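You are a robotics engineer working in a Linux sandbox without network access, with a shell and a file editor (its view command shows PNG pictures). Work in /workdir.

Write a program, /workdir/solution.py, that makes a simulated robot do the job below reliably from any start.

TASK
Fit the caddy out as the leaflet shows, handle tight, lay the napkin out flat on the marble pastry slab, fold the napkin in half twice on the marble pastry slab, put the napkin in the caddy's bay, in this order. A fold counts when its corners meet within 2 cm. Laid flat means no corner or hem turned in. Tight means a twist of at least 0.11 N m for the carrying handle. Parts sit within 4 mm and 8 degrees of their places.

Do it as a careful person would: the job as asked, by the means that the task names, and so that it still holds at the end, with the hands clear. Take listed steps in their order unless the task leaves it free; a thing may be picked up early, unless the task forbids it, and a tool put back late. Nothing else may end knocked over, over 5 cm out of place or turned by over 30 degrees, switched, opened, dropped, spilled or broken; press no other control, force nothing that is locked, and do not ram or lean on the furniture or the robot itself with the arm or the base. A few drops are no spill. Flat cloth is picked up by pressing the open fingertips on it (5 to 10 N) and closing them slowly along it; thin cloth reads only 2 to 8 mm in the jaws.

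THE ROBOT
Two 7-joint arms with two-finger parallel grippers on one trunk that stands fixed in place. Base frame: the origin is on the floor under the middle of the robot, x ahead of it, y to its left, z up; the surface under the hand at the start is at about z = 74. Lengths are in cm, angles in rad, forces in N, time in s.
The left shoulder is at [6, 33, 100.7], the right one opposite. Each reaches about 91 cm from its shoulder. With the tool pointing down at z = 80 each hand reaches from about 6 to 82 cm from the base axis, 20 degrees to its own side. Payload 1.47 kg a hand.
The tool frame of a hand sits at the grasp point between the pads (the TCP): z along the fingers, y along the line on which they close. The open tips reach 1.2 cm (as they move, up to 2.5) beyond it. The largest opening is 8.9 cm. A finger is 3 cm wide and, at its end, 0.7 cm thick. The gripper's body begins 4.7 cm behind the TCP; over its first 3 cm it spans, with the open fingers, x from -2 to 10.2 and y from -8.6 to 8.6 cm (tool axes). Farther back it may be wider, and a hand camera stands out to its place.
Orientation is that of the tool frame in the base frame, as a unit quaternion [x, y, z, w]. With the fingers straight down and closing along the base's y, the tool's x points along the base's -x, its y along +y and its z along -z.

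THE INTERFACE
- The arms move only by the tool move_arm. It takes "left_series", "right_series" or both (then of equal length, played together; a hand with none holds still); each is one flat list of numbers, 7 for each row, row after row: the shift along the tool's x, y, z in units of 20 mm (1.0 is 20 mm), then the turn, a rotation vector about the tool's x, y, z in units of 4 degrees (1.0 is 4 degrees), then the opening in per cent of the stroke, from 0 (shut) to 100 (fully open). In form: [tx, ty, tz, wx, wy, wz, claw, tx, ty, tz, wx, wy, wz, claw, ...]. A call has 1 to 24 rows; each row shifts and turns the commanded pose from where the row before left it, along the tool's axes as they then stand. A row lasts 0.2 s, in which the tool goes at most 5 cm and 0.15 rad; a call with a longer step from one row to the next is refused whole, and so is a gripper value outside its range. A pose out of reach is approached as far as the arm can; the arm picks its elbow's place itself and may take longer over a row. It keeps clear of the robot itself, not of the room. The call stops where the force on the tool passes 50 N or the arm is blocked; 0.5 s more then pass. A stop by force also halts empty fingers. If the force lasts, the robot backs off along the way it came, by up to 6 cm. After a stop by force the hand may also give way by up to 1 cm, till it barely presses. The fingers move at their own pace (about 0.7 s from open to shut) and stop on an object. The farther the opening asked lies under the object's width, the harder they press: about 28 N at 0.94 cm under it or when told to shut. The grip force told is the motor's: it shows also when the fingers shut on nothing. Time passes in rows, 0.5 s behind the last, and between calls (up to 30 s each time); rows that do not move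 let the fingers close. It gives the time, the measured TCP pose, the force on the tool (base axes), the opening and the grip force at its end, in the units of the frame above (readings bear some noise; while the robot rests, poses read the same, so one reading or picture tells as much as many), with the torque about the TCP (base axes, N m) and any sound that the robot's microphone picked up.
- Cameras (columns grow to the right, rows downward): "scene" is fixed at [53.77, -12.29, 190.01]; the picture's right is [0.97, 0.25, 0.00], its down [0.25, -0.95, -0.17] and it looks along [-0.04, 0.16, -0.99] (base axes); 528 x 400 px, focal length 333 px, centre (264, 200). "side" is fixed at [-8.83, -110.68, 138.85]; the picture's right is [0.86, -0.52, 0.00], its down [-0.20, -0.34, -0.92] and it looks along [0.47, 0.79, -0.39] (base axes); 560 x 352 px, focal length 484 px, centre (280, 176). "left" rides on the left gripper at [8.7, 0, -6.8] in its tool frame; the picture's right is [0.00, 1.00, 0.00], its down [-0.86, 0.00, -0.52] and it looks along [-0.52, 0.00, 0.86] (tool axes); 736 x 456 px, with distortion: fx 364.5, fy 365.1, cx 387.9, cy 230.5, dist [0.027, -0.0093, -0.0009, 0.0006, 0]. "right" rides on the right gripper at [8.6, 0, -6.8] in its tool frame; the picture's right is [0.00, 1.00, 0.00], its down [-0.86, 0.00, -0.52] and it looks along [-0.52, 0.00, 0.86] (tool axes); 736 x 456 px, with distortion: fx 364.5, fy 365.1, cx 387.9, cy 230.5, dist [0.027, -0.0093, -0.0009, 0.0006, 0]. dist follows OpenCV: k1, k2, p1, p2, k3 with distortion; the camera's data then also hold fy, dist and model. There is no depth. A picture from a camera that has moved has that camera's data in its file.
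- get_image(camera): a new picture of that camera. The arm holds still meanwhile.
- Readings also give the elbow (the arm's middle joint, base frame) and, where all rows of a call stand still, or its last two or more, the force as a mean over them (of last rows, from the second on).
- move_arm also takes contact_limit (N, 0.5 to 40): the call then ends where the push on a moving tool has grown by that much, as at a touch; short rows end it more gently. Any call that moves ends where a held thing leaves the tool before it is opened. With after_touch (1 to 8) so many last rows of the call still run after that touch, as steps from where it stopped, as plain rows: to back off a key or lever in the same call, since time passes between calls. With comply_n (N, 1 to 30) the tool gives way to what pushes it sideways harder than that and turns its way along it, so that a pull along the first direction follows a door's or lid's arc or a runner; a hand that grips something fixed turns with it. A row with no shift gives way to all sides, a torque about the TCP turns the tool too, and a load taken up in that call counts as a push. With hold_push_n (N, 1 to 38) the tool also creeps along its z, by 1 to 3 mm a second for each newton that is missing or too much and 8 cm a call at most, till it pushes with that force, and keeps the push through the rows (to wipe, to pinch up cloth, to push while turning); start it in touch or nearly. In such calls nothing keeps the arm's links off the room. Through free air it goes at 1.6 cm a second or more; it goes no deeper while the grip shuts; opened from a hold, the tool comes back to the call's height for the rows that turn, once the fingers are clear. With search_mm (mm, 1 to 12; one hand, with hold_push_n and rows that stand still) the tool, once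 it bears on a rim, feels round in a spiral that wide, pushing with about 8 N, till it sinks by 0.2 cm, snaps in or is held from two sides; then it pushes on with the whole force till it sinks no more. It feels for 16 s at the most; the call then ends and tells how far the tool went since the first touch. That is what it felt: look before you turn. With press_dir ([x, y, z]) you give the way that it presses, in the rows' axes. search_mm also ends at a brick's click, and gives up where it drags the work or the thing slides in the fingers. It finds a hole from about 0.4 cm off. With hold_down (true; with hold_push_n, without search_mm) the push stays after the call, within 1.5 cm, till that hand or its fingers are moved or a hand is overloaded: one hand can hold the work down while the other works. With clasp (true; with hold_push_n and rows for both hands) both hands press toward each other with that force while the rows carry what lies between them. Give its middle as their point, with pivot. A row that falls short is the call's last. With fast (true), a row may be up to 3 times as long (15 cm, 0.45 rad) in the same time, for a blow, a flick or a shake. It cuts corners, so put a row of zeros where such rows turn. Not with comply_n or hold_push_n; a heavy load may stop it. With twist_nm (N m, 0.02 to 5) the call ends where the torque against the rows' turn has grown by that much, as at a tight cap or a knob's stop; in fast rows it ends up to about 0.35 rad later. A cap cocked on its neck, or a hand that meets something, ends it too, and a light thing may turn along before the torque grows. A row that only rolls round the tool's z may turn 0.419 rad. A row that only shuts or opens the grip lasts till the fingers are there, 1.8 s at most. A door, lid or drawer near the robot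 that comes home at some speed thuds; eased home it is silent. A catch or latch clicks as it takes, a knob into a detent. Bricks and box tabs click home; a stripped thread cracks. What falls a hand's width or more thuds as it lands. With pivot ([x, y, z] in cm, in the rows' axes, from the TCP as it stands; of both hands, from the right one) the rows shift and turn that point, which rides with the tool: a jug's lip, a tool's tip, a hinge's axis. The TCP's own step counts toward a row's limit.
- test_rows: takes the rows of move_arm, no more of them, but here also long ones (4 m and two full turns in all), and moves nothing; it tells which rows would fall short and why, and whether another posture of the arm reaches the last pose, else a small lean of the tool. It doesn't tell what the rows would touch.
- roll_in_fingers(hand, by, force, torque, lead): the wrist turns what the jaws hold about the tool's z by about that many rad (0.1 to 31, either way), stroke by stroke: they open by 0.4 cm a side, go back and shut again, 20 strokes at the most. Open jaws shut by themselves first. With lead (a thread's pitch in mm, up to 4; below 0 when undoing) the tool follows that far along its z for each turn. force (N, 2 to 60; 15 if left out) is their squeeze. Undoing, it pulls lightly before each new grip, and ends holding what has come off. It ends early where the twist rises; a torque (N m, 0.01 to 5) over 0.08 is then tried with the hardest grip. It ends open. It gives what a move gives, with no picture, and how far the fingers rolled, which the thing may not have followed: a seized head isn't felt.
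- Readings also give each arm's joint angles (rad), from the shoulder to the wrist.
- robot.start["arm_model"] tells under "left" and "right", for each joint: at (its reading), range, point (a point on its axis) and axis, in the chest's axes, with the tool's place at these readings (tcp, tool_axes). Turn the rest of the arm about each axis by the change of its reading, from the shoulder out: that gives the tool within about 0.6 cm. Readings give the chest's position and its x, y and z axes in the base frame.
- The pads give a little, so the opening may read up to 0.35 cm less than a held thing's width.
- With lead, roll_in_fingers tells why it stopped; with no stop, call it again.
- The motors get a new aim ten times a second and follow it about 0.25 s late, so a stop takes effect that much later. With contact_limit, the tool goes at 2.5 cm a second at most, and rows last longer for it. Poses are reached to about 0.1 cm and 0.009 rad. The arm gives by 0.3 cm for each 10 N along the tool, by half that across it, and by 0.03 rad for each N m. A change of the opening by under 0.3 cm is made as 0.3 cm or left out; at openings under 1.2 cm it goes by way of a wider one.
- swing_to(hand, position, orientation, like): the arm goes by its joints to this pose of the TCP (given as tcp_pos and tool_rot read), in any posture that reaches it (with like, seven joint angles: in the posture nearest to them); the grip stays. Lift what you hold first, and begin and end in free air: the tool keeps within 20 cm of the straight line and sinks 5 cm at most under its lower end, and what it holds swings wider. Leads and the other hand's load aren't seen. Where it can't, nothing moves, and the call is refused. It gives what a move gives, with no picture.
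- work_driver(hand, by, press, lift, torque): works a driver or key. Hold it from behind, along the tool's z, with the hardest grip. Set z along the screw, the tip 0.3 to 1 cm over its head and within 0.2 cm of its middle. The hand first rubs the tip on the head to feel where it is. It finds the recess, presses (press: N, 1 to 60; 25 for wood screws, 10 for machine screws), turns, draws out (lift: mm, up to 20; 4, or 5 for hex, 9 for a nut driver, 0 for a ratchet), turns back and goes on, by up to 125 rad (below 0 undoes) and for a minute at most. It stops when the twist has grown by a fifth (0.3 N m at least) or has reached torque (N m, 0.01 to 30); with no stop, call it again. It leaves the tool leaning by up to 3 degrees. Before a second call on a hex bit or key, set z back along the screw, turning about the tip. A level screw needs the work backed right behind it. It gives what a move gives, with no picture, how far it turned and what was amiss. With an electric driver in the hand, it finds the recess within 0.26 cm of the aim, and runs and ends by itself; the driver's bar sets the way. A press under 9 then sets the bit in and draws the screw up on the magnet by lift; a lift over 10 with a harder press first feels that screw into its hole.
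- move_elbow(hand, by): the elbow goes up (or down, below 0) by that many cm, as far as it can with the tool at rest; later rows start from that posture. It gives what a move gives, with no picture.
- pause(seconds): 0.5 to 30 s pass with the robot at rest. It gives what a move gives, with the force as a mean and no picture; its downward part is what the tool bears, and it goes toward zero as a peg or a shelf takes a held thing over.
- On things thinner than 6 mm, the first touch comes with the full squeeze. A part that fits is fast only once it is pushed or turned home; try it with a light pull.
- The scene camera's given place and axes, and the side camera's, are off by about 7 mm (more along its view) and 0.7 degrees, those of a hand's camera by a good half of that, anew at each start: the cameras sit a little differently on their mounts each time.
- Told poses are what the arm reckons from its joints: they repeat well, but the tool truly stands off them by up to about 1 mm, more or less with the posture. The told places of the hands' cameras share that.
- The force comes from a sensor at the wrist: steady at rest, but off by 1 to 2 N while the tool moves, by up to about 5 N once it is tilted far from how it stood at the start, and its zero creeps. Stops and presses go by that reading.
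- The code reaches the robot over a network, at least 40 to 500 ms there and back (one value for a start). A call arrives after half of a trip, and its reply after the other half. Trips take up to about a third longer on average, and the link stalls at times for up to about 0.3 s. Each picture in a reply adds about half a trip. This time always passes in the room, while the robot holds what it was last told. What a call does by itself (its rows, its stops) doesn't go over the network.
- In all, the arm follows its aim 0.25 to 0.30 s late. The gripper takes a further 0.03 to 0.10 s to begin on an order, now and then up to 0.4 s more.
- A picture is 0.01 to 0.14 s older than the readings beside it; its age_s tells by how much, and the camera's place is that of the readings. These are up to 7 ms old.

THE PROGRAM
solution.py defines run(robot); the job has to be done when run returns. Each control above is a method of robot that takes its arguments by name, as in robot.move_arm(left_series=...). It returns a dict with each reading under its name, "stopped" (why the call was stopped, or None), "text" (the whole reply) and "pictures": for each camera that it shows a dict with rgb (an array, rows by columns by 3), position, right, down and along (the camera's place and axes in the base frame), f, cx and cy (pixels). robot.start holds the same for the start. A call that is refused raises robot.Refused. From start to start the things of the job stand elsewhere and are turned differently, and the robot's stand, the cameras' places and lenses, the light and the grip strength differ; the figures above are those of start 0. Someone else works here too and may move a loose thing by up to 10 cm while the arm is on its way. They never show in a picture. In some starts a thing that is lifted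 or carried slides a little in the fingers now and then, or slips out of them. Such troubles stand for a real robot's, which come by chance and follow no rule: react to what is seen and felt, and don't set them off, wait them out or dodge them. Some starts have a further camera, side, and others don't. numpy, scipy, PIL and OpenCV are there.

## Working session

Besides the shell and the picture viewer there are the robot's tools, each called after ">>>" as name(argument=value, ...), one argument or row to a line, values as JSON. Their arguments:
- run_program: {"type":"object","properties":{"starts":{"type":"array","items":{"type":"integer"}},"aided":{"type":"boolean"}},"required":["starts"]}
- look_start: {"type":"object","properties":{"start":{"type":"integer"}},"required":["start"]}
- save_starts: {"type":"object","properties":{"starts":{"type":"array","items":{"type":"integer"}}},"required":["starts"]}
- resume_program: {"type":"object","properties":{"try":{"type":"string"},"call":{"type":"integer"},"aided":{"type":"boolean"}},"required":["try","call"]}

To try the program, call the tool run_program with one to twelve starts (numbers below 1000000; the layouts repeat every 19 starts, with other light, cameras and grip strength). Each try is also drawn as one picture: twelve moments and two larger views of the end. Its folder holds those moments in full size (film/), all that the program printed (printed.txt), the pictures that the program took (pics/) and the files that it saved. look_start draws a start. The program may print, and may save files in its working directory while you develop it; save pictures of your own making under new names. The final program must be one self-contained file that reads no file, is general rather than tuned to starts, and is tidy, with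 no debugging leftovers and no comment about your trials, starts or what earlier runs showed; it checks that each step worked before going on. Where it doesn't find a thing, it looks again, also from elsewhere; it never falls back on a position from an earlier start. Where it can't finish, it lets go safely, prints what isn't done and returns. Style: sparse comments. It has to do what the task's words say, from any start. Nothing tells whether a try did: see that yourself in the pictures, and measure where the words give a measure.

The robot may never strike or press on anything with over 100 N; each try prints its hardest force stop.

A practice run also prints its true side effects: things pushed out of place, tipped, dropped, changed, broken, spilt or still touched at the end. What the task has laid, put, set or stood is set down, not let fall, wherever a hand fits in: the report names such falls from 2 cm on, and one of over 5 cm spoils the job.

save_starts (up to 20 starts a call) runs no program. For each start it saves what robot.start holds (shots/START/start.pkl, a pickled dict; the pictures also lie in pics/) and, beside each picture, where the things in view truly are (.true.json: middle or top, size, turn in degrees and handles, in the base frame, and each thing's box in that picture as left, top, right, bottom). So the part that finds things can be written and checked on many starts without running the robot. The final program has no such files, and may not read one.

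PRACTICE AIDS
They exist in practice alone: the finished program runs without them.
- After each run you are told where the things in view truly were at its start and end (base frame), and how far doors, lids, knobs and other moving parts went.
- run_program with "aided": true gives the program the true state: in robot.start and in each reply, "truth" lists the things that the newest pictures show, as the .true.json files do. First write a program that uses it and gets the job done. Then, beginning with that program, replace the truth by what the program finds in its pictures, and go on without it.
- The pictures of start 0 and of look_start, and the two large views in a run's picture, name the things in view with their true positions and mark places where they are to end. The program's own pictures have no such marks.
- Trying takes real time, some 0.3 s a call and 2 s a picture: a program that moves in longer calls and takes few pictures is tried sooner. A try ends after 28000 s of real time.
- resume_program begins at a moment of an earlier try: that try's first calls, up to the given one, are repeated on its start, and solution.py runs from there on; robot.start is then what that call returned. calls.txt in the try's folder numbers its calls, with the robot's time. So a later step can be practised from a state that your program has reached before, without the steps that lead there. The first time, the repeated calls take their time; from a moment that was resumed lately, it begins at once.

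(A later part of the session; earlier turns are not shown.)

```bash
cd /workdir; cat src/core.py
```

```text
"""Fits out the table caddy, then lays out, folds and stows the napkin."""
import copy
import itertools
import math
from contextlib import suppress
from functools import cached_property

import cv2
import numpy as np
from scipy import ndimage
from scipy.optimize import least_squares
from scipy.spatial.transform import Rotation

HANDS = ("left", "right")
OTHER = {"left": "right", "right": "left"}
UP = np.array([0.0, 0.0, 1.0])
STROKE = 8.9
TIP, FINGER = 2.45, 1.5
CAMERA = np.array([8.7, 0, -6.8])


class Failed(Exception):
    """A step that cannot be done."""


class Halted(Exception):
    """A move that ended before its goal."""


class Slipped(Halted):
    """A move that ended because a held thing left the fingers."""


# ---------------------------------------------------------------- geometry

def unit(v):
    v = np.asarray(v, float)
    return v / (np.linalg.norm(v, axis=-1, keepdims=True) + 1e-12)


def norm(v):
    return float(np.linalg.norm(v))


def wrap(angle):
    return (angle + np.pi) % (2 * np.pi) - np.pi


def ray(angle):
    return np.array([math.cos(angle), math.sin(angle)])


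def bearing(v):
    return math.atan2(v[1], v[0])


def across(v):
    return np.array([-v[1], v[0]])


def at(xy, z):
    xy = np.asarray(xy, float)[..., :2]
    return np.concatenate([xy, np.broadcast_to(z, xy.shape[:-1])[..., None]], -1)


def ramp(value, zero, one):
    return np.clip((value - zero) / (one - zero), 0, 1)


def turn(rotvec):
    return Rotation.from_rotvec(rotvec).as_matrix()


def rotvec(matrix):
    return Rotation.from_matrix(matrix).as_rotvec()


def swing(start, end):
    """The rotation vector of the shortest turn from one direction to another."""
    normal = np.cross(start, end)
    return unit(normal) * math.atan2(norm(normal), np.dot(start, end))


def tool(heading, lean=0.0, toward=None):
    """Tool axes with the camera's side at `heading` and the fingers leaning toward `toward`."""
    c, s = ray(heading)
    toward = heading if toward is None else toward
    tilt = np.stack([lean * np.sin(toward), -lean * np.cos(toward), 0 * lean], -1)
    return turn(tilt) @ np.array([[c, s, 0], [s, -c, 0], [0, 0, -1.0]])


def split(axes):
    """Tool axes as (swing away from straight down, heading)."""
    tilt = swing(-UP, axes[:, 2])
    return tilt, bearing(turn(-tilt) @ axes[:, 0])


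def aimed(eye, target, heading):
    """The pose at which the hand's camera stands at `eye` and has `target` in the clear part of its picture."""
    axes = tool(heading)
    axes = turn(swing(axes @ (-0.36, 0, 0.93), target - eye)) @ axes
    return eye - axes @ CAMERA, axes


def tip_length(width):
    return float(np.interp(width, [0, 1.7, 3.5, 5.3, 7.1, 8.9], [2.45, 2.52, 2.44, 2.25, 1.83, 1.22]))


def lattice(*axes):
    return np.stack(np.meshgrid(*axes, indexing="ij"), -1).reshape(-1, len(axes)).astype(float)


class Rect:
    def __init__(self, centre, angle, size=(0, 0)):
        self.centre, self.angle, self.size = np.asarray(centre, float)[:2], angle, np.asarray(size, float)
        self.axes = np.array([ray(angle), across(ray(angle))])

    def local(self, xy):
        return (np.asarray(xy, float)[..., :2] - self.centre) @ self.axes.T

    def world(self, local):
        return self.centre + np.asarray(local, float)[..., :2] @ self.axes

    def margin(self, xy):
        """How far inside the rectangle; below zero outside."""
        return (self.size / 2 - abs(self.local(xy))).min(-1)

    def corners(self):
        return self.world(np.array([(-1, -1), (1, -1), (1, 1), (-1, 1)]) * self.size / 2)


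# ---------------------------------------------------------------- pictures

def pixel_values(image, pixels):
    flat = pixels.astype(np.float32).reshape(-1, 2)
    values = cv2.remap(image, np.resize(flat, (len(flat) // 512 + 1, 512, 2)), None, cv2.INTER_LINEAR)
    return values.reshape((-1,) + image.shape[2:])[:len(flat)].reshape(pixels.shape[:-1] + image.shape[2:])


class View:
    """A picture with the place of its camera."""

    def __init__(self, picture, hand=None, pose=None, width=None, mount=None, white=None):
        self.rgb = np.asarray(picture["rgb"])
        self.hand, self.pose, self.width, self.white = hand, pose, width, white
        axes = np.array([picture["right"], picture["down"], picture["along"]], float).T
        self.told = (np.array(picture["position"], float), Rotation.from_matrix(axes).as_matrix())
        self.focal = np.array([picture["f"], picture.get("fy", picture["f"])], float)
        self.centre = np.array([picture["cx"], picture["cy"]], float) - 0.5
        self.dist = np.array(picture.get("dist", np.zeros(5)), float)
        self.correct(np.zeros(6) if mount is None else mount)
        self.clear = np.ones(self.rgb.shape[:2], np.float32)
        if pose is not None:
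            half, tip = width / 2, tip_length(width) + 0.3
            for side in (-1, 1):
                corners = [(x, side * y, z) for x in (-1.8, 1.8)
                           for y, z in ((half - 0.2, tip), (half + 1.2, tip), (half - 0.2, -4.7),
                                        (half + 2.4, tip - 4.2), (half + 4.4, -4.7))]
                self.hide(pose[0] + np.array(corners) @ pose[1].T)

    def correct(self, mount):
        origin, axes = self.told
        self.origin, self.axes = origin + axes @ mount[:3], axes @ turn(mount[3:])
        return self

    def hide(self, points):
        cv2.fillConvexPoly(self.clear, cv2.convexHull(self.project(points).round().astype(np.int32)), 0)

    def without(self, hulls):
        """The same picture with these bodies masked."""
        view = copy.copy(self)
        view.clear = self.clear.copy()
        for points in hulls:
            if ((points - self.origin) @ self.axes[:, 2]).min() > 1:
                view.hide(points)
        return view

    def _distort(self, x, y):
        k1, k2, p1, p2, k3 = self.dist
        x, y = np.clip(x, -9, 9), np.clip(y, -9, 9)
        r2 = np.minimum(x * x + y * y, 2.5)
        gain = 1 + r2 * (k1 + r2 * (k2 + r2 * k3))
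        return (x * gain + 2 * p1 * x * y + p2 * (r2 + 2 * x * x),
                y * gain + p1 * (r2 + 2 * y * y) + 2 * p2 * x * y)

    def project(self, points):
        local = (np.asarray(points, float) - self.origin) @ self.axes
        depth = np.maximum(local[..., 2], 1e-3)
        x, y = self._distort(local[..., 0] / depth, local[..., 1] / depth)
        return np.stack([x, y], -1) * self.focal + self.centre

    def sample(self, image, points):
        return pixel_values(image, self.project(points))

    def sees(self, points):
        return self.sample(self.clear, points) > 0.99

    @cached_property
    def soft(self):
        return cv2.GaussianBlur(self.rgb.astype(np.float32), (0, 0), 0.8) + 4

    @cached_property
    def paints(self):
        """How much each pixel looks like each of the things' surfaces, from 0 to 1."""
        red, light, blue = np.moveaxis(np.log(self.soft / np.float32(self.white)), -1, 0)
        red, blue = red - light, blue - light
        walnut = ramp(red + 0.6 * blue, 0.09, 0.16) * ramp(light, -0.45, -0.7)
        return {"silver": ramp(blue, -0.2, -0.08) * ramp(red, 0.14, 0.07) * ramp(light, -1.3, -0.9),
                "cream": ramp(light, -0.95, -0.65) * ramp(blue, -0.48, -0.33),
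                "black": ramp(light, -0.85, -1.25) * (1 - walnut * ramp(blue, -0.35, -0.25)),
                "green": ramp(red + 0.38 * blue, -0.04, -0.12) * ramp(red, 0.17, 0.1),
                "yellow": ramp(blue, -0.42, -0.62) * ramp(red, 0.07, 0.13) * ramp(red + 0.4 * blue, 0.05, 0.0),
                "walnut": walnut, "dark": ramp(light, -0.6, -1.0)}


class Grid:
    """A level map: rows run along x, columns along y."""

    def __init__(self, centre, half, step, z):
        self.step, self.z = step, z
        self.corner = np.asarray(centre[:2], float) - half
        self.shape = tuple(int(round(n)) + 1 for n in 2 * np.broadcast_to(half, 2) / step)
        self.xy = self.place(np.moveaxis(np.indices(self.shape), 0, -1))
        self.points = at(self.xy, z)

    def place(self, cells):
        return self.corner + np.asarray(cells, float) * self.step

    def cell(self, xy):
        return (np.asarray(xy, float)[..., :2] - self.corner) / self.step

    def read(self, image, xy):
        return pixel_values(image.astype(np.float32), self.cell(xy)[..., ::-1])


def fit_edges(views, curves, spread, reaches=(6, 3.5, 2.5)):
    """Shifts a model onto the edges in the pictures; gives the shift and the share of edges found in place.

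    curves(view, shift) gives the edge points in sight as a function of the shift, and their directions.
    Each picture may also be off by about a pixel as a whole.
    """
    count, spread = len(spread), np.array(spread, float)
    x = np.zeros(count + 2 * len(views))
    for reach in reaches:
        steps, slopes, gaps, weights, total = np.arange(-reach, reach + 0.1, 0.5), [], [], [], 0
        for index, view in enumerate(views):
            points, ways = curves(view, x[:count] * spread)
            pixels = view.project(points(x[:count] * spread))
            normals = unit(view.project(points(x[:count] * spread) + 0.01 * ways) - pixels)[:, ::-1] * (-1, 1)
            slope, own = np.zeros((len(pixels), len(x))), slice(count + 2 * index, count + 2 * index + 2)
            for i, nudge in enumerate(0.01 * np.eye(count)):
                slope[:, i] = 100 * ((view.project(points((x[:count] + nudge) * spread)) - pixels) * normals).sum(1)
            slope[:, own] = 0.6 * normals
            probes = (pixels + 0.6 * x[own])[:, None] + steps[:, None] * normals[:, None]
            ahead, behind = (pixel_values(view.soft, probes + side * normals[:, None]) for side in (1, -1))
            change = (ahead - behind) / (ahead + behind + 1).mean(1, keepdims=True)
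            change = 2 * np.linalg.norm(2 * change - change[..., 1:2] * (1.6, 1.3, 1.6), axis=-1)
            peak = np.argmax(change * np.exp(-0.7 * (steps / reach) ** 2), 1)
            strength = change[np.arange(len(peak)), peak]
            near = np.maximum(change - 0.7 * strength[:, None], 0) * (abs(steps - steps[peak, None]) < 2.1) + 1e-9
            seen = pixel_values(view.clear, probes).min(1) > 0.99
            slopes.append(slope)
            gaps.append(near @ steps / near.sum(1) + slope @ x)
            weights.append(seen * ramp(strength, 0.05, 0.14))
            total += seen.sum()
        slopes, gaps, weights = map(np.concatenate, (slopes, gaps, weights))
        for _ in range(8):
            misfit = slopes @ x - gaps
            trust = 0.5 * weights / (1 + (misfit / (0.25 * reach)) ** 2)
            x = np.linalg.solve(slopes.T * trust @ slopes + np.eye(len(x)), slopes.T * trust @ gaps)
    return x[:count] * spread, float(weights @ ramp(abs(misfit), 1.6, 0.8) / max(total, 20))


# ---------------------------------------------------------------- robot

class Rig:
    """The two arms and their cameras, addressed by poses in the base frame."""

    def __init__(self, robot):
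        self.robot, self.state = robot, robot.start
        self.grip = dict.fromkeys(HANDS, 100.0)
        self.mount, self.white = {}, {}
        chest = np.array(robot.start["chest position"], float)
        model = robot.start["arm_model"]
        self.shoulder = {hand: chest + model[hand]["point"][0] for hand in HANDS}
        self.sense = {hand: -np.sign(np.dot(model[hand]["axis"][6], model[hand]["tool_axes"][2]))
                      for hand in HANDS}
        self.home = {hand: [*model[hand]["at"][:6], 0.0] for hand in HANDS}
        self.table = 74.0

    def pose(self, hand):
        return (np.array(self.state[hand + "_tcp_pos"], float),
                Rotation.from_quat(self.state[hand + "_tool_rot"]).as_matrix())

    def width(self, hand):
        return float(self.state[hand + "_gripper_width"])

    def force(self, hand):
        return np.array(self.state.get(hand + "_mean force", self.state[hand + "_ft_force"]), float)

    def outward(self, hand, point):
        return bearing(np.asarray(point)[:2] - self.shoulder[hand][:2])

    def wrist(self, hand):
        """How far the camera's side is turned from pointing away from the shoulder."""
        position, axes = self.pose(hand)
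        joint = self.sense[hand] * self.state[hand + "_joint angles"][6]
        return joint + wrap(split(axes)[1] - self.outward(hand, position) - joint)

    def slack(self, hand, position, axes):
        """How much farther the arm could stretch, or fold, at this pose."""
        arm = position - 24.7 * axes[..., 2] - self.shoulder[hand]
        along = (arm * axes[..., 2]).sum(-1)
        stretch = np.hypot(along, np.sqrt((arm * arm).sum(-1) - along ** 2) - 7.6)
        return np.min([64.4 - stretch, np.linalg.norm(arm[..., :2], axis=-1) - 20.0, position[..., 0] - 21.0], axis=0)

    def in_reach(self, hand, position, axes):
        """The nearest pose toward or away from the shoulder that the arm reaches."""
        shifts = np.arange(-40, 40, 0.5)
        positions = position + np.outer(shifts, at(ray(self.outward(hand, position)), 0))
        return positions[np.argmax(np.minimum(self.slack(hand, positions, axes), 0.6) - 0.01 * abs(shifts))], axes

    def call(self, name, **arguments):
        try:
            self.state = getattr(self.robot, name)(**arguments)
        except self.robot.Refused as refusal:
            raise Halted(str(refusal)) from refusal
        return self.state["stopped"]

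    def look(self, camera):
        hand = ()
        if camera in HANDS:
            self.call("pause", seconds=0.5)
            hand = camera, self.pose(camera), self.width(camera), self.mount.get(camera)
        return View(self.picture(camera), *hand, white=self.white.get(camera))

    def picture(self, camera):
        return self.robot.get_image(camera=camera)["pictures"][camera]

    def leg(self, hand, start, end, wrist, step):
        """The poses between two poses, turning the way that the wrist can."""
        (p0, r0), (p1, r1) = start, end
        (swing0, heading0), (swing1, heading1) = split(r0), split(r1)
        spin = wrap(heading1 - heading0)
        after = wrist + spin - wrap(self.outward(hand, p1) - self.outward(hand, p0))
        if abs(after) > max(np.pi, abs(wrist)) and abs(spin) > 0.15:
            spin, after = spin - math.copysign(2 * np.pi, after), after - math.copysign(2 * np.pi, after)
        tilt = norm(swing1 - swing0)
        turning = math.hypot(spin, tilt) + 0.3 * min(abs(spin), tilt)
        count = max(norm(p1 - p0) / step, turning / 0.145, 1)

        def pose_at(t):
            return p0 + t * (p1 - p0), turn(swing0 + t * (swing1 - swing0)) @ tool(heading0 + t * spin)

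        return math.ceil(count - 1e-6), pose_at, after

    def trace(self, stations, step=4.5):
        """Each hand's (position, axes, grip) row by row, through stations that give hands such a triple.

        None keeps a value; a station may also give its own "step" and a least number of "rows".
        """
        hands = [hand for hand in HANDS if any(hand in station for station in stations)]
        trace = {hand: [(*self.pose(hand), self.grip[hand])] for hand in hands}
        wrist = {hand: self.wrist(hand) for hand in hands}
        for station in stations:
            legs = {}
            for hand in hands:
                given = tuple(station.get(hand, ())) + (None,) * 3
                position, axes, grip = (old if new is None else new for old, new in zip(trace[hand][-1], given))
                rows, pose_at, wrist[hand] = self.leg(hand, trace[hand][-1][:2], (position, axes), wrist[hand],
                                                      station.get("step", step))
                legs[hand] = rows, pose_at, float(np.clip(grip, 0, 100))
            count = max(max(rows for rows, _, _ in legs.values()), station.get("rows", 1))
            for hand, (_, pose_at, grip) in legs.items():
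                trace[hand] += [(*pose_at((i + 1) / count), grip) for i in range(count)]
        return trace

    def play(self, rows, **options):
        """Runs rows for one hand or both; tells whether they ended at a touch that was asked for."""
        total = len(next(iter(rows.values())))
        size = math.ceil(total / math.ceil(total / 24))
        for first in range(0, total, size):
            parts = {hand: part[first:first + size] for hand, part in rows.items()}
            self.grip.update({hand: part[-1][6] for hand, part in parts.items()})
            stopped = self.call("move_arm", **options, **{hand + "_series": [float(v) for row in part for v in row]
                                                          for hand, part in parts.items()})
            if stopped and "left the tool" in stopped:
                raise Slipped(stopped)
            if stopped and ("passed its limit" in stopped or "blocked" in stopped):
                raise Halted(stopped)
            if stopped:
                return True
        return False

    @staticmethod
    def rows(trace):
        return [[*(r0.T @ (p1 - p0) / 2), *(np.degrees(rotvec(r0.T @ r1)) / 4), grip]
                for (p0, r0, _), (p1, r1, grip) in zip(trace, trace[1:])]

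    def possible(self, stations):
        """Asks the robot whether its arms could follow the stations."""
        series = {}
        for hand, trace in self.trace(stations).items():
            picks = np.unique(np.linspace(0, len(trace) - 1, 25).round().astype(int))
            series[hand + "_series"] = np.ravel(self.rows([trace[i] for i in picks])).tolist()
        try:
            return "fall short" not in self.robot.test_rows(**series)["text"]
        except self.robot.Refused:
            return True

    def move(self, stations, step=4.5, **options):
        traces = self.trace(stations, step)
        touched = self.play({hand: self.rows(trace) for hand, trace in traces.items()}, **options)
        if not options and any(norm(self.pose(hand)[0] - trace[-1][0]) > 1.5 for hand, trace in traces.items()):
            raise Halted("a pose is out of reach")
        return touched

    def go(self, hand, *stops, step=4.5, **options):
        return self.move([{hand: stop} for stop in stops], step, **options)

    def above(self, hand, height, grip=None):
        """The hand's pose, raised if it is lower than this over the table."""
        position, axes = self.pose(hand)
        return *self.in_reach(hand, at(position, max(position[2], self.table + height)), axes), grip

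    def over(self, hand, spot, height, offset=(0, 0)):
        """The pose for a picture of a spot on the table."""
        eye = at(np.add(spot[:2], offset), self.table + height)
        return self.in_reach(hand, *aimed(eye, at(spot, self.table), self.outward(hand, spot)))

    def parked(self, hand):
        side = np.sign(self.shoulder[hand][1])
        return at(self.shoulder[hand][:2] + [34, 10 * side], self.table + 34), tool(0.3 * side, 0.25)
```

```bash
cd /workdir; head -c 29000 src/cloth_do.py
```

```text
# ---------------------------------------------------------------- handling the napkin

LOOSE = 25.0
INSET, FRONT = 2.2, 2.0
RIDGE_LEANS = np.linspace(-0.36, 0.36, 7)
DENT = 1.0
JUT, GAP, FACE = 2.35, 0.5, 1.2
VARIANTS = {"A": dict(bite=2.4, width=4.0, tilt=0.02, pinned=False), "B": dict(bite=3.7, width=3.4, tilt=0.003, pinned=True),
            "C": dict(bite=3.4, width=4.0, tilt=0.022, pinned=True), "D": dict(bite=4.3, width=4.0, tilt=0.003, pinned=False),
            "E": dict(bite=2.6, width=3.4, tilt=0.024, pinned=True)}


class Hold:
    """A way to set fingers down across an edge of the napkin, of one hand or of two that stand `span` apart.

    The inner finger stands `bite` inside the edge when the jaws are `width` open; pinned, it stays there as they move.
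    The frame lies between the shut fingertips, with x outward. The cloth is drawn along x (sense 1) or against it
    (sense -1, which turns it over). A tilt lowers the outer finger.
    """

    def __init__(self, kind, edge, out, bite, width=4.0, pinned=True, tilt=0.0, span=0.0, sense=1, tilts=()):
        self.kind, self.depth = kind, bite - (not pinned) * width / 2
        self.frame = Rect(edge - self.depth * out, bearing(out))
        self.points = np.array([(0, span / 2), (0, -span / 2)] if span else [(0, 0)], float)
        self.width, self.pinned, self.span, self.sense = width, pinned, span, sense
        self.tilts, self.by_faces = dict(enumerate((tilt, *tilts))), bool(tilts)
        self.tag = bite, width, pinned, tilt

    def spreading(self, outline, needs):
        """Notes the outline that the lay should give, and the pairs of places that the next step will need."""
        self.outline = np.multiply(outline, (self.sense, 1.0))
        self.needs = [np.multiply(pairs, (self.sense, 1.0)) for pairs in needs]
        self.hang = abs(self.outline[:, 0]).max()
        return self

    def like(self, other):
        return (self.kind == other.kind and norm(self.frame.centre - other.frame.centre) < 4
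                and abs(wrap(self.frame.angle - other.frame.angle)) < 0.4)


def sheet(front, aside=0.0):
    return Rect((front - SIDE / 2, aside), 0, (SIDE, SIDE)).corners()


def whole(hold, front):
    """A hold that leaves the whole napkin open, with its leading hem at `front`."""
    a, b, c, d = Rect((front - SIDE / 2, 0), 0, [SIDE - 7] * 2).corners()
    return hold.spreading(sheet(front), [[(a, b), (c, d)], [(b, c), (d, a)]])


def by_tip(place, out, bite, sense):
    end = FRONT - SIDE * math.sqrt(2)
    return Hold("tip", place, out, bite, pinned=False, tilt=0.008, sense=sense).spreading(
        [(FRONT, 0), (end + 17, 16), (end, 0), (end + 17, -16)],
        [[[(end + 3, 0), (end + 13, 10 * side)] for side in (-1, 1)]])


def by_hem(hem, sense, pinch, inset=INSET):
    span = min(hem.length, SIDE) - 2 * inset
    hold = Hold("hem" if hem.length > SIDE - 3.5 else "part", hem.ends.mean(0), -hem.inward, span=span, sense=sense, **pinch)
    front = pinch["bite"] - 0.4
    if hold.kind == "hem":
        return whole(hold, front)
    side = 1 if hem.corner[1] > hem.corner[0] else -1
    near = side * (span / 2 + inset)
    return hold.spreading(sheet(front, near - side * SIDE / 2), [[[(front - INSET, near), (front - SIDE + INSET, near)]]])


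def by_faces(kind, brink, edge, length, sense, tilts):
    """A hold on the part of the folded napkin that juts out over the brink, `length` from the given edge."""
    end = edge.ends.mean(0) + length * edge.inward
    return Hold(kind, end, edge.inward, brink.local(end)[0] - GAP, 5.5, -math.cos(FACE), FACE, sense=sense, tilts=tilts)


def facing(cloth, way):
    """The edge from which the cloth stretches in that way."""
    return max(cloth.edges, key=lambda edge: edge.inward @ way)


def by_stroke(place, out, bite, beyond, span=0.0):
    return [(-short, Hold("stroke", place, out, bite, min(bite + beyond, 8.4) - short, tilt=-0.01, span=span))
            for short in (0, 1, 2)]


def ways_to_spread(cloth, deeper, pinch):
    """Holds that may open the napkin further, each with its worth."""
    for sense in (1, -1):
        for hem in cloth.hems:
            if hem.length > 13:
                worth = 20 + 5 * sum(hem.corner) if hem.length > SIDE - 3.5 else 0.55 * hem.length - 1 + 3 * sum(hem.corner)
                yield worth, by_hem(hem, sense, pinch)
        for likeness, place, out in cloth.tips():
            yield 5 * likeness + 0.3 * (norm(place - cloth.centre) - 20), by_tip(place, out, 4.0 + deeper, sense)


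def ways_to_turn(cloth, pinch, inset):
    """Holds that lay the nearly open napkin anew, by a hem with few dents and best with the other side up."""
    dents = np.array([depth for depth, _, _ in cloth.dents] * 2)
    for index, edge in enumerate(cloth.edges):
        for sense in (1, -1):
            gaps = np.linalg.norm(cloth.outline[:, None] - np.linspace(*edge.ends, 7)[1:-1], axis=-1).min(0)
            yield (26 - 5 * sense - 1.5 * dents[3 * index:3 * index + 4].sum() / 2 - 2 * gaps.max(),
                   by_hem(edge, sense, pinch, inset))


class Napkin:
    """Lays the napkin out, folds it twice and stows it; a look after each move tells how far it has come.

    A path is a list of (frame of the hold, height of the fingertips, key); the hands' leans are chosen at whole keys.
    """

    def __init__(self, rig, room, slab, fitter):
        self.rig, self.room, self.slab, self.fitter = rig, room, slab, fitter
        self.table = Rect(slab.centre + (4, 4), slab.angle, slab.size + 8)
        self.centre, self.spines = slab.centre + (10, 0), []
        self.idle, self.widest, self.dented = 0, 0.0, np.inf
        self.chance, self.eases, self.barred = np.random.default_rng(int(1000 * rig.table)), {}, []

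    @property
    def caddy(self):
        return self.fitter.caddy

    @property
    def bay(self):
        return Rect(self.caddy.world(BAY_CENTRE), self.caddy.angle, BAY)

    def floor(self, xy):
        return self.rig.table + (CADDY_TOP - BAY_DEPTH) * (self.caddy.margin(xy) > 0)

    def look(self):
        rig, slab = self.rig, self.slab
        height = 42 if self.spines else 52
        for spot in (self.centre, slab.centre, self.bay.centre, slab.centre + (20, 0), slab.centre + (20, 30)):
            hand, other = HANDS[::1 if spot[1] > 8 else -1]
            self.room.park(other)
            views, aim, cloth = [], spot, None
            while len(views) < 3 and (cloth is None or len(cloth.cut)):
                out = ray(rig.outward(hand, aim))
                views.append(self.room.view(hand, aim + 4 * out, height, -4 * out))
                try:
                    cloth = Cloth(views, spot, self.floor(spot) + 0.2 + 0.25 * len(self.spines), slab)
                except Failed:
                    break
                spot = self.centre = cloth.centre
                aim = (spot + cloth.cut.mean(0)) / 2 if len(cloth.cut) else spot
            if hand == "left":
                self.room.park(hand)
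            if cloth:
                return cloth
        raise Failed("the napkin was not found")

    # -------- planning

    def grips(self, hold, hands, frame, z):
        """Fingertips, heading and wrist angle of each hand when the hold stands at `frame`."""
        grips = {}
        for hand, (point, side) in hands.items():
            before, tips = hold.frame.world(point), at(frame.world(point), z)
            start, spin = hold.frame.angle + side, wrap(frame.angle - hold.frame.angle)
            outward = self.rig.outward(hand, before)
            wrist = wrap(start - outward) + spin - wrap(self.rig.outward(hand, tips) - outward)
            grips[hand] = tips, start + spin, wrist
        return grips

    def posture(self, hold, hands, frame, z, key=0):
        """The room left and the hands' axes. On the table the fingers lean only along the edge."""
        height = z - self.floor(frame.centre)
        down, out = height < 0.1, ray(frame.angle)

        def leans(hand, tips, heading):
            away, ways = ray(self.rig.outward(hand, tips)), np.outer(RIDGE_LEANS, ray(heading))
            if hold.by_faces and (down or hold.kind == "fold"):
                ways = np.zeros((1, 2))
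            elif not down:
                ways = np.concatenate([ways, np.outer(np.linspace(0.1, 0.2 + 0.07 * min(height, 15), 6), away)])
            # Under load the arm sags so that the finger nearer to its shoulder bears more.
            ways = ways - (hold.tilts.get(key, 0) + down * 0.007 * out @ away) * out
            return np.stack([np.linalg.norm(ways, axis=1), np.arctan2(ways[:, 1], ways[:, 0])], 1)

        frame = Rect(frame.centre + down * hold.pinned * hold.width / 2 * out, frame.angle)
        return self.room.postures(self.grips(hold, hands, frame, z), leans, finger_shape(hold.width if down else 1.5),
                                  5.0 if height < 5 else 0.5)

    def shares(self, hold):
        """The ways to share out a hold among the hands as (room left, hands), best first."""
        ways = [dict(zip(hands, zip(hold.points, sides))) for hands in itertools.permutations(HANDS[::-1], len(hold.points))
                for sides in itertools.product((np.pi / 2, -np.pi / 2), repeat=len(hands))]
        ways = [(self.posture(hold, hands, hold.frame, self.floor(hold.frame.centre))[0], hands) for hands in ways]
        return sorted(ways, key=lambda way: -way[0])

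    def ease(self, first, second):
        """How well the hands can take hold at two places."""
        key = frozenset(map(tuple, np.round([first, second])))
        if key not in self.eases:
            hold = Hold("", (first + second) / 2, across(unit(first - second)), 2, pinned=False, span=norm(first - second))
            self.eases[key] = self.shares(hold)[0][0] - 2.5 * unit(first - second)[0] ** 2
        return self.eases[key]

    def goals(self, hold):
        """Frames at which a hold may end so that the napkin lies well, each with its merit."""
        exact, drawn = hold.kind in ("hem", "slide"), hold.kind != "slide"
        area, least, ample = (self.slab, 1.5, 1.5) if exact else (self.table, 0.0, 3.5)
        middle, back = hold.outline.mean(0), np.array([-hold.sense * drawn, 0])
        rim = np.concatenate(np.linspace(hold.outline, np.roll(hold.outline, 1, 0), 4, False))
        passed = np.concatenate([rim, rim + 2.5 * back])
        places = self.slab.centre + lattice(*[np.arange(-14.5, 14.6, 1.0)] * 2)
        for angle in self.slab.angle + np.radians(np.arange(0, 360, 90 if exact else 15)):
            turned, spin = Rect((0, 0), angle), abs(wrap(angle - hold.frame.angle))
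            if spin > (1.9 if drawn else 0.8):
                continue
            centres = places - turned.world(middle)
            swept = at(centres[:, None] + turned.world(passed), self.rig.table)
            room = np.min([area.margin(centres[:, None] + turned.world(hold.outline)).min(1) - least,
                           self.table.margin(centres[:, None] + turned.world(hold.points + (hold.hang + 5) * back)).min(1) - 2,
                           self.room.distance(swept).min(1) - 0.1, -self.caddy.margin(swept).max(1) - 1.5], 0)
            merit = (np.sqrt(np.clip(room, 0, ample)) - 0.2 * spin
                     - 0.1 * np.linalg.norm(places - self.rig.shoulder["left"][:2], axis=1))
            merit[room < 0] = -np.inf
            for _ in range(10 if exact else 4):
                best = np.argmax(merit)
                if merit[best] > -np.inf:
                    goal = Rect(centres[best], angle)
                    ease = max(min(self.ease(*goal.world(pair)) for pair in pairs) for pairs in hold.needs)
                    yield 6 + merit[best] + max(ease, -5), goal
                merit[np.linalg.norm(places - places[best], axis=1) < 0.9 + 0.6 * ample] = -np.inf

    def lays(self, hold):
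        """Paths that hang the napkin up and draw it out on the slab."""
        return [(merit, self.drawn_out(hold, goal)) for merit, goal in self.goals(hold)]

    def drawn_out(self, hold, goal):
        run, top, source = hold.hang + 5, hold.hang + 2, self.floor(hold.frame.centre)
        over = source > self.rig.table
        spin = wrap(goal.angle - hold.frame.angle)
        shift = goal.world((-hold.sense * run, 0)) - hold.frame.centre
        path = [(Rect(hold.frame.centre + ramp(t, 0.4 * over, 1) * shift, hold.frame.angle + ramp(t, 0.33, 1) * spin),
                 source + (self.rig.table + top + 4 * over - source) * ramp(t, 0, 0.6 - 0.2 * over), t)
                for t in np.linspace(0, 1, 11)[1:]]
        slope = np.array([(0, 3.2), (3, 4.2), (hold.hang - 4, hold.hang - 3), (run, top)]).T
        return path + [(Rect(goal.world((-hold.sense * left, 0)), goal.angle), self.rig.table + np.interp(left, *slope),
                        2 - left / run) for left in np.linspace(run, 0, math.ceil(run / 3) + 1)[1:]]

    def arc(self, hold, edge, short):
        """The path that carries the held edge over and lays it on the given one."""
        shift = edge.ends.mean(0) + (hold.depth + short) * edge.inward - hold.frame.centre
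        path, spin = [], wrap(bearing(edge.inward) - hold.frame.angle)
        for t in np.arange(1, 13) / 12:
            height = (14.5 - 0.7 * hold.depth) * (0.7 * (1 - abs(2 * t - 1)) + 0.3 * abs(math.sin(np.pi * t)) ** 0.7)
            height = height if t <= 0.5 else (1.8 if hold.by_faces else 2.5) + 0.82 * height
            path.append((Rect(hold.frame.centre + t * shift, hold.frame.angle + t * spin), self.rig.table + height, 4 * t))
        return [(0, path)]

    def into_bay(self, hold):
        """Paths that let the hanging packet trail over the caddy's side wall and down into the bay."""
        source, floor = self.floor(hold.frame.centre), self.floor(self.bay.centre)
        lift = [(Rect(hold.frame.world((-back, 0)), hold.frame.angle), source + height, key)
                for back, height, key in ((2, 7, 1), (7, 13, 1.4), (11, 16, 1.7))]
        for bearing_, cruise in itertools.product(self.bay.angle + np.array([0, np.pi]), (23, 33)):
            way, angle = ray(bearing_), bearing_ + np.pi * (hold.sense < 0)
            start, spin = lift[-1][0].centre, wrap(angle - hold.frame.angle)
            end = self.bay.centre - 16 * way
            flight = [(Rect(start + t * (end - start), hold.frame.angle + t * spin), self.rig.table + cruise, 2 + t)
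                      for t in np.linspace(0, 1, 9)]
            lowest = np.array([at(frame.world([(0, -8), (0, 0), (0, 8)]), z - 16) for frame, z, _ in flight])
            descent = [(Rect(self.bay.centre + (ahead + 1.6 - hold.depth) * way, angle), floor + height, key) for ahead, height, key in
                       ((-16, 17, 4), (-13, 15.2, 4.3), (-8, 13.5, 4.6), (-3, 11.3, 5), (2, 7.6, 5.5), (6.5, 2.5, 6))]
            if self.room.distance(lowest).min() > 2.0:
                yield -0.1 * (cruise - 23) - 0.3 * abs(spin), lift + flight + descent

    def route(self, hold, hands, path, least):
        """The room left on a path, and the hands' poses along it from the pinch on."""
        path = [(hold.frame, self.floor(hold.frame.centre), 0)] + path
        postures = []
        for frame, z, key in [point for point in path if abs(point[2] - round(point[2])) < 1e-6][::-1]:
            postures.insert(0, self.posture(hold, hands, frame, z, round(key)))
            if postures[0][0] <= least:
                return least, None
        stations, score = [{} for _ in path], min(posture[0] for posture in postures)
        for hand in hands:
            swings = np.array([split(posture[1][hand])[0] for posture in postures])
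            for station, (frame, z, key) in zip(stations, path):
                tips, heading, _ = self.grips(hold, hands, frame, z)[hand]
                axes = turn([np.interp(key, range(len(swings)), column) for column in swings.T]) @ tool(heading)
                station[hand] = tips - TIP * axes[:, 2], axes
            positions, axes = (np.array(column) for column in zip(*[station[hand] for station in stations]))
            score = min(score, self.room.margins(hand, positions, axes, finger_shape(0)).min() + 0.5)
        return score, stations

    def leaving(self, station, way, ahead, up, grip):
        return {hand: (*self.rig.in_reach(hand, position + at(ahead * way, up), axes), grip)
                for hand, (position, axes, *_) in station.items()}

    def doable(self, stations, way):
        rig = self.rig
        order = sorted(HANDS[::-1], key=lambda hand: hand in stations[0])
        before = [{hand: rig.in_reach(hand, stations[0][hand][0] + 9 * UP, stations[0][hand][1])
                   if hand in stations[0] else rig.parked(hand)} for hand in order]
        after = [self.leaving(stations[-1], way, 3, 4, None), {"left": rig.parked("left")}]
        return rig.possible(before + stations + after)

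    def choose(self, options, paths, test=True):
        """The best of the (worth, hold) options that can be done, as (merit, hold, path, stations)."""
        best = (-np.inf,)
        for worth, hold in sorted(options, key=lambda option: -option[0]):
            if worth + 3 * AMPLE + 2 < best[0] or any(hold.like(other) for other in self.barred):
                continue
            shares = self.shares(hold)
            for merit, path in sorted(paths(hold) if shares[0][0] > 0 else [], key=lambda option: -option[0]):
                for bound, hands in shares:
                    least = max((best[0] + 0.1 - worth - merit) / 2, 0)
                    score, stations = self.route(hold, hands, path, least) if bound > least else (least, None)
                    if score > least and (not test or self.doable(stations, hold.sense * ray(path[-1][0].angle))):
                        best = worth + merit + 2 * score, hold, path, stations
        return best

    # -------- moving

    def opened(self, hold, station, width):
        """The poses and grips that set the fingertips on the surface, `width` apart."""
        poses = {}
        for hand, (position, axes) in station.items():
            tips = position + TIP * axes[:, 2] + at(hold.pinned * width / 2 * ray(hold.frame.angle), FINGER * abs(axes[2, 0]))
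            poses[hand] = tips - tip_length(width) * axes[:, 2], axes, percent(width)
        return poses

    def approach(self, goals):
        """Takes two hands that are nearly there together, else one after the other."""
        rig = self.rig
        if len(goals) == 2 and all(norm(rig.pose(hand)[0] - position) < 15 and norm(rig.pose(hand)[1] - axes) < 0.8
                                   for hand, (position, axes, _) in goals.items()):
            return rig.move([goals])
        for hand in HANDS:
            if hand not in goals or hand == "left" and len(goals) == 2:
                self.room.park(hand)
        for hand in sorted(goals, reverse=True):
            self.room.reach(hand, goals[hand][:2], goals[hand][2])

    def rub(self, stations, force):
        """Sets the fingertips down at the first station, and takes them through the others while they press."""
        rig, first = self.rig, stations[0]
        self.approach({hand: (position + 3 * UP, axes, grip) for hand, (position, axes, grip) in first.items()})
        rig.move([{hand: (position + 0.3 * UP, axes) for hand, (position, axes, _) in first.items()}], 1.0, contact_limit=4)
        for part in ([first] * 5, stations + stations[-1:] * 2):
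            with suppress(Slipped):
                rig.play({hand: rig.rows([station[hand] for station in part]) for hand in first}, hold_push_n=force)

    def grasp(self, hold, station):
        """Feels for the table's side with the lower finger, and shuts the fingers on the cloth's faces."""
        rig, (hand,), out = self.rig, station, at(ray(hold.frame.angle), 0)
        position, axes, grip = self.opened(hold, station, hold.width)[hand]
        self.approach({hand: (position + 6 * out, axes, grip)})
        rig.go(hand, (position + 0.5 * out,), step=1.5)
        touched = rig.go(hand, (position - (GAP + 0.8) * out,), step=0.2, contact_limit=3)
        side = (rig.pose(hand)[0] - position) @ out + GAP
        log(rig, 'side', touched, side, rig.force(hand))
        self.room.brink = Rect(self.room.brink.world((side, 0)), self.room.brink.angle)
        if abs(side) > 0.6:
            rig.go(hand, (position + 6 * out,), step=1.5)
            raise Halted("the table's side is elsewhere")
        poses = [self.opened(hold, station, width)[hand] for width in np.linspace(hold.width, 0, 8)]
        self.glide([{hand: (position + (side - 0.25 * ramp(i, 7, 2)) * out, axes, grip)}
                    for i, (position, axes, grip) in enumerate(poses[:1] + poses + poses[-1:] * 2)], 2)

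    def lift_off(self, hands):
        self.glide([{hand: (self.rig.pose(hand)[0] + 4 * UP,) for hand in hands}], 2)

    def stroke(self, hold, path, stations):
        """Pins the cloth with one finger while the other sweeps outward over it."""
        self.rub([self.opened(hold, stations[0], width) for width in np.linspace(0, hold.width, int(hold.width / 0.5))], 5)
        self.lift_off(stations[0])

    def slide(self, hold, path, stations):
        self.rub([self.opened(hold, station, hold.width) for station in stations], 4)
        self.lift_off(stations[0])
        self.centre = path[-1][0].centre
        self.barred.clear()

    def holding(self, hold, hands):
        log(self.rig, 'widths', [self.rig.width(h) for h in hands])
        return all(self.rig.width(hand) > 0.06 for hand in hands)

    def glide(self, stations, step):
        """Moves on through the stations, also after a slip."""
        try:
            self.rig.move(stations, step)
        except Slipped:
            gaps = [sum(norm(pose[0] - self.rig.pose(hand)[0]) for hand, pose in station.items()) for station in stations]
            self.glide(stations[int(np.argmin(gaps)):], step)

    def let_go(self, way):
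        """Opens the fingers a little above the surface and draws them off, so that the edge falls flat."""
        rig = self.rig
        station = {hand: rig.pose(hand) for hand in HANDS if rig.grip[hand] < 5}
        station = {hand: (at(position, max(position[2], self.floor(position) - TIP * axes[2, 2] + 1.6 * (rig.width(hand) > 0.06))), axes)
                   for hand, (position, axes) in station.items()}
        if station:
            self.glide([station], 2)
            with suppress(Slipped):
                rig.move([{hand: (None, None, LOOSE) for hand in station} | {"rows": 3}])
            self.glide([self.leaving(station, way, 3, 4, LOOSE)], 2)

    def put_down(self):
        """Lowers what is still held until the fingers bear, and lets go."""
        rig = self.rig
        for hand in HANDS:
            position = rig.pose(hand)[0]
            if rig.grip[hand] < 5 and rig.width(hand) > 0.06:
                with suppress(Halted):
                    rig.go(hand, (at(position, self.floor(position) + TIP + 3),), step=0.5, contact_limit=4)
        with suppress(Halted):
            self.let_go(np.zeros(2))

    def carry(self, hold, path, stations):
        """Pinches the cloth up and takes it along the path."""
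        if hold.by_faces:
            self.grasp(hold, stations[0])
        else:
            self.rub([self.opened(hold, stations[0], width) for width in np.linspace(hold.width, 0, int(hold.width / 0.4))], 7)
        hands, step, self.dented = list(stations[0]), 3.0 if hold.kind in ("fold", "stow") else 4.5, np.inf
        trial = 3 + (hold.kind == "stow")
        if self.holding(hold, hands):
            self.glide(stations[1:trial], step)
            if self.holding(hold, hands):
                hung = next(i for i, (_, _, key) in enumerate(path, 2) if key > (3.99 if hold.kind == "stow" else 0.99))
                self.glide(stations[trial:hung], step)
                if hold.kind != "fold":
                    self.rig.call("pause", seconds=1.0)
                self.glide(stations[hung:], 2.0 if hold.kind == "stow" else step)
                self.holding(hold, hands)
                return self.finish(hold, path[-1][0])
            self.glide([{hand: (position + 2.5 * UP, axes) for hand, (position, axes) in station.items()}
                        for station in stations[trial - 2::-1]], step)
        self.let_go(np.zeros(2))
        if hold.kind == "fold" and not hold.by_faces:
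            self.smooth(hold.frame.world((hold.depth, 0)), ray(hold.frame.angle), hold.depth + 1.5, 0.3, hold.span)

    def finish(self, hold, frame):
        """Lets go at the end of a path, and strokes out the edge that was held."""
        way = hold.sense * ray(frame.angle)
        self.let_go(way)
        self.centre = frame.centre - {"fold": 5, "stow": 5, "tip": 20}.get(hold.kind, 14) * way
        carried = [hold.frame.axes @ spine * (hold.sense, 1) @ frame.axes for spine in self.spines]
        self.spines = {"fold": self.spines + [-way], "stow": carried}.get(hold.kind, [])
        self.barred.clear()
        if hold.kind in ("hem", "fold") and hold.sense < 0 and not hold.by_faces:
            self.smooth(frame.centre + hold.depth * way, way, 7.8, 0.3, hold.span)

    def attempt(self, options, paths, action):
        """Does the best of the options; tells whether there was one."""
        t = time.process_time()
        plan = self.choose(options, paths)[1:]
        log_plan(self, plan, options, t)
        if plan:
            try:
                action(*plan)
            except Halted as halt:
                log(self.rig, 'HALT', halt)
                self.barred.append(plan[0])
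                self.put_down()
        return bool(plan)

    # -------- the steps

    def pinch(self, names):
        return VARIANTS[names[self.chance.integers(len(names))]]

    def spread(self, cloth, options=None):
        if options is None:
            packet = cloth.area < 0.6 * SIDE ** 2 and cloth.area > 0.85 * cloth.shape.size.prod()
            stuck = packet or self.idle % 4 == 3
            options = [option for option in ways_to_spread(cloth, self.idle % 3 * 0.8, self.pinch("BCDE"))
                       if not stuck or option[1].kind == "tip"]
        options = [(worth + min(self.idle, 4) * self.chance.normal(), hold) for worth, hold in options]
        if not self.attempt(options, self.lays, self.carry):
            outs = [ray(angle) for angle in np.arange(0, 2 * np.pi, 0.7)]
            options = [(0, by_tip(cloth.outline[np.argmax(cloth.outline @ out)], out, 5.0, 1)) for out in outs]
            if not self.attempt(options, self.lays, self.carry):
                self.barred.clear()

    def smooth(self, place, out, bite, beyond, span=0.0):
        """Strokes the cloth out toward a place on its edge, or toward two; tells whether there was room for it."""
        def still(hold):
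            return [(0, [(hold.frame, self.floor(hold.frame.centre), 0)])]

        return (self.attempt(by_stroke(place, out, bite, beyond, span), still, self.stroke)
                or bool(span) and any([self.smooth(place + side * span * across(out), out, bite, beyond) for side in (-0.5, 0.5)]))

    def sliding(self, hold, goal):
        way, spin = goal.centre - hold.frame.centre, wrap(goal.angle - hold.frame.angle)
        return [(Rect(hold.frame.centre + t * way, hold.frame.angle + t * spin), self.floor(goal.centre), t)
                for t in np.linspace(0, 1, math.ceil(max(norm(way) / 0.8, abs(spin) / 0.04)) + 2)[1:]]

    def shift(self, cloth):
        """Slides the open napkin to a better place on the slab, if there is one."""
        def paths(hold):
            return [(merit, path) for merit, goal in self.goals(hold) if len(path := self.sliding(hold, goal)) > 3]

        return self.attempt([(0, whole(Hold("slide", cloth.shape.centre, -edge.inward, 3.5, 7.0, False), SIDE / 2))
                             for edge in edges_of(cloth.shape)[:2]], paths, self.slide)

    def from_brink(self, cloth, length, holds, paths):
        """Slides the folded napkin until it juts out over the brink; when it does, carries it off by its faces."""
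        brink = self.room.brink
        edge = facing(cloth, ray(brink.angle))
        way = unit(sum(np.sign(side.way @ edge.inward) * side.way for side in cloth.edges if abs(side.way @ edge.inward) > 0.7))
        edge = Hem(*(edge.ends.mean(0) + np.outer((1, -1), HALF / 2 * across(way))))
        end = edge.ends.mean(0) + length * edge.inward
        jut, along = brink.local(end)
        log(self.rig, 'jut', jut, edge.inward @ brink.axes[1])
        if abs(jut - JUT) < 0.45 and abs(edge.inward @ brink.axes[1]) < 0.04:
            if self.attempt(holds(edge), lambda hold: paths(hold, edge), self.carry):
                return True
            places = [along + 4, along - 4]
        else:
            places = np.clip(along + np.array([0, 4, -4, 8, -8]), 11 - SLAB[0] / 2, SLAB[0] / 2 - 11)
        for place in places:
            there = Hem(*brink.world([(JUT - length, place + HALF / 2), (JUT - length, place - HALF / 2)]
```

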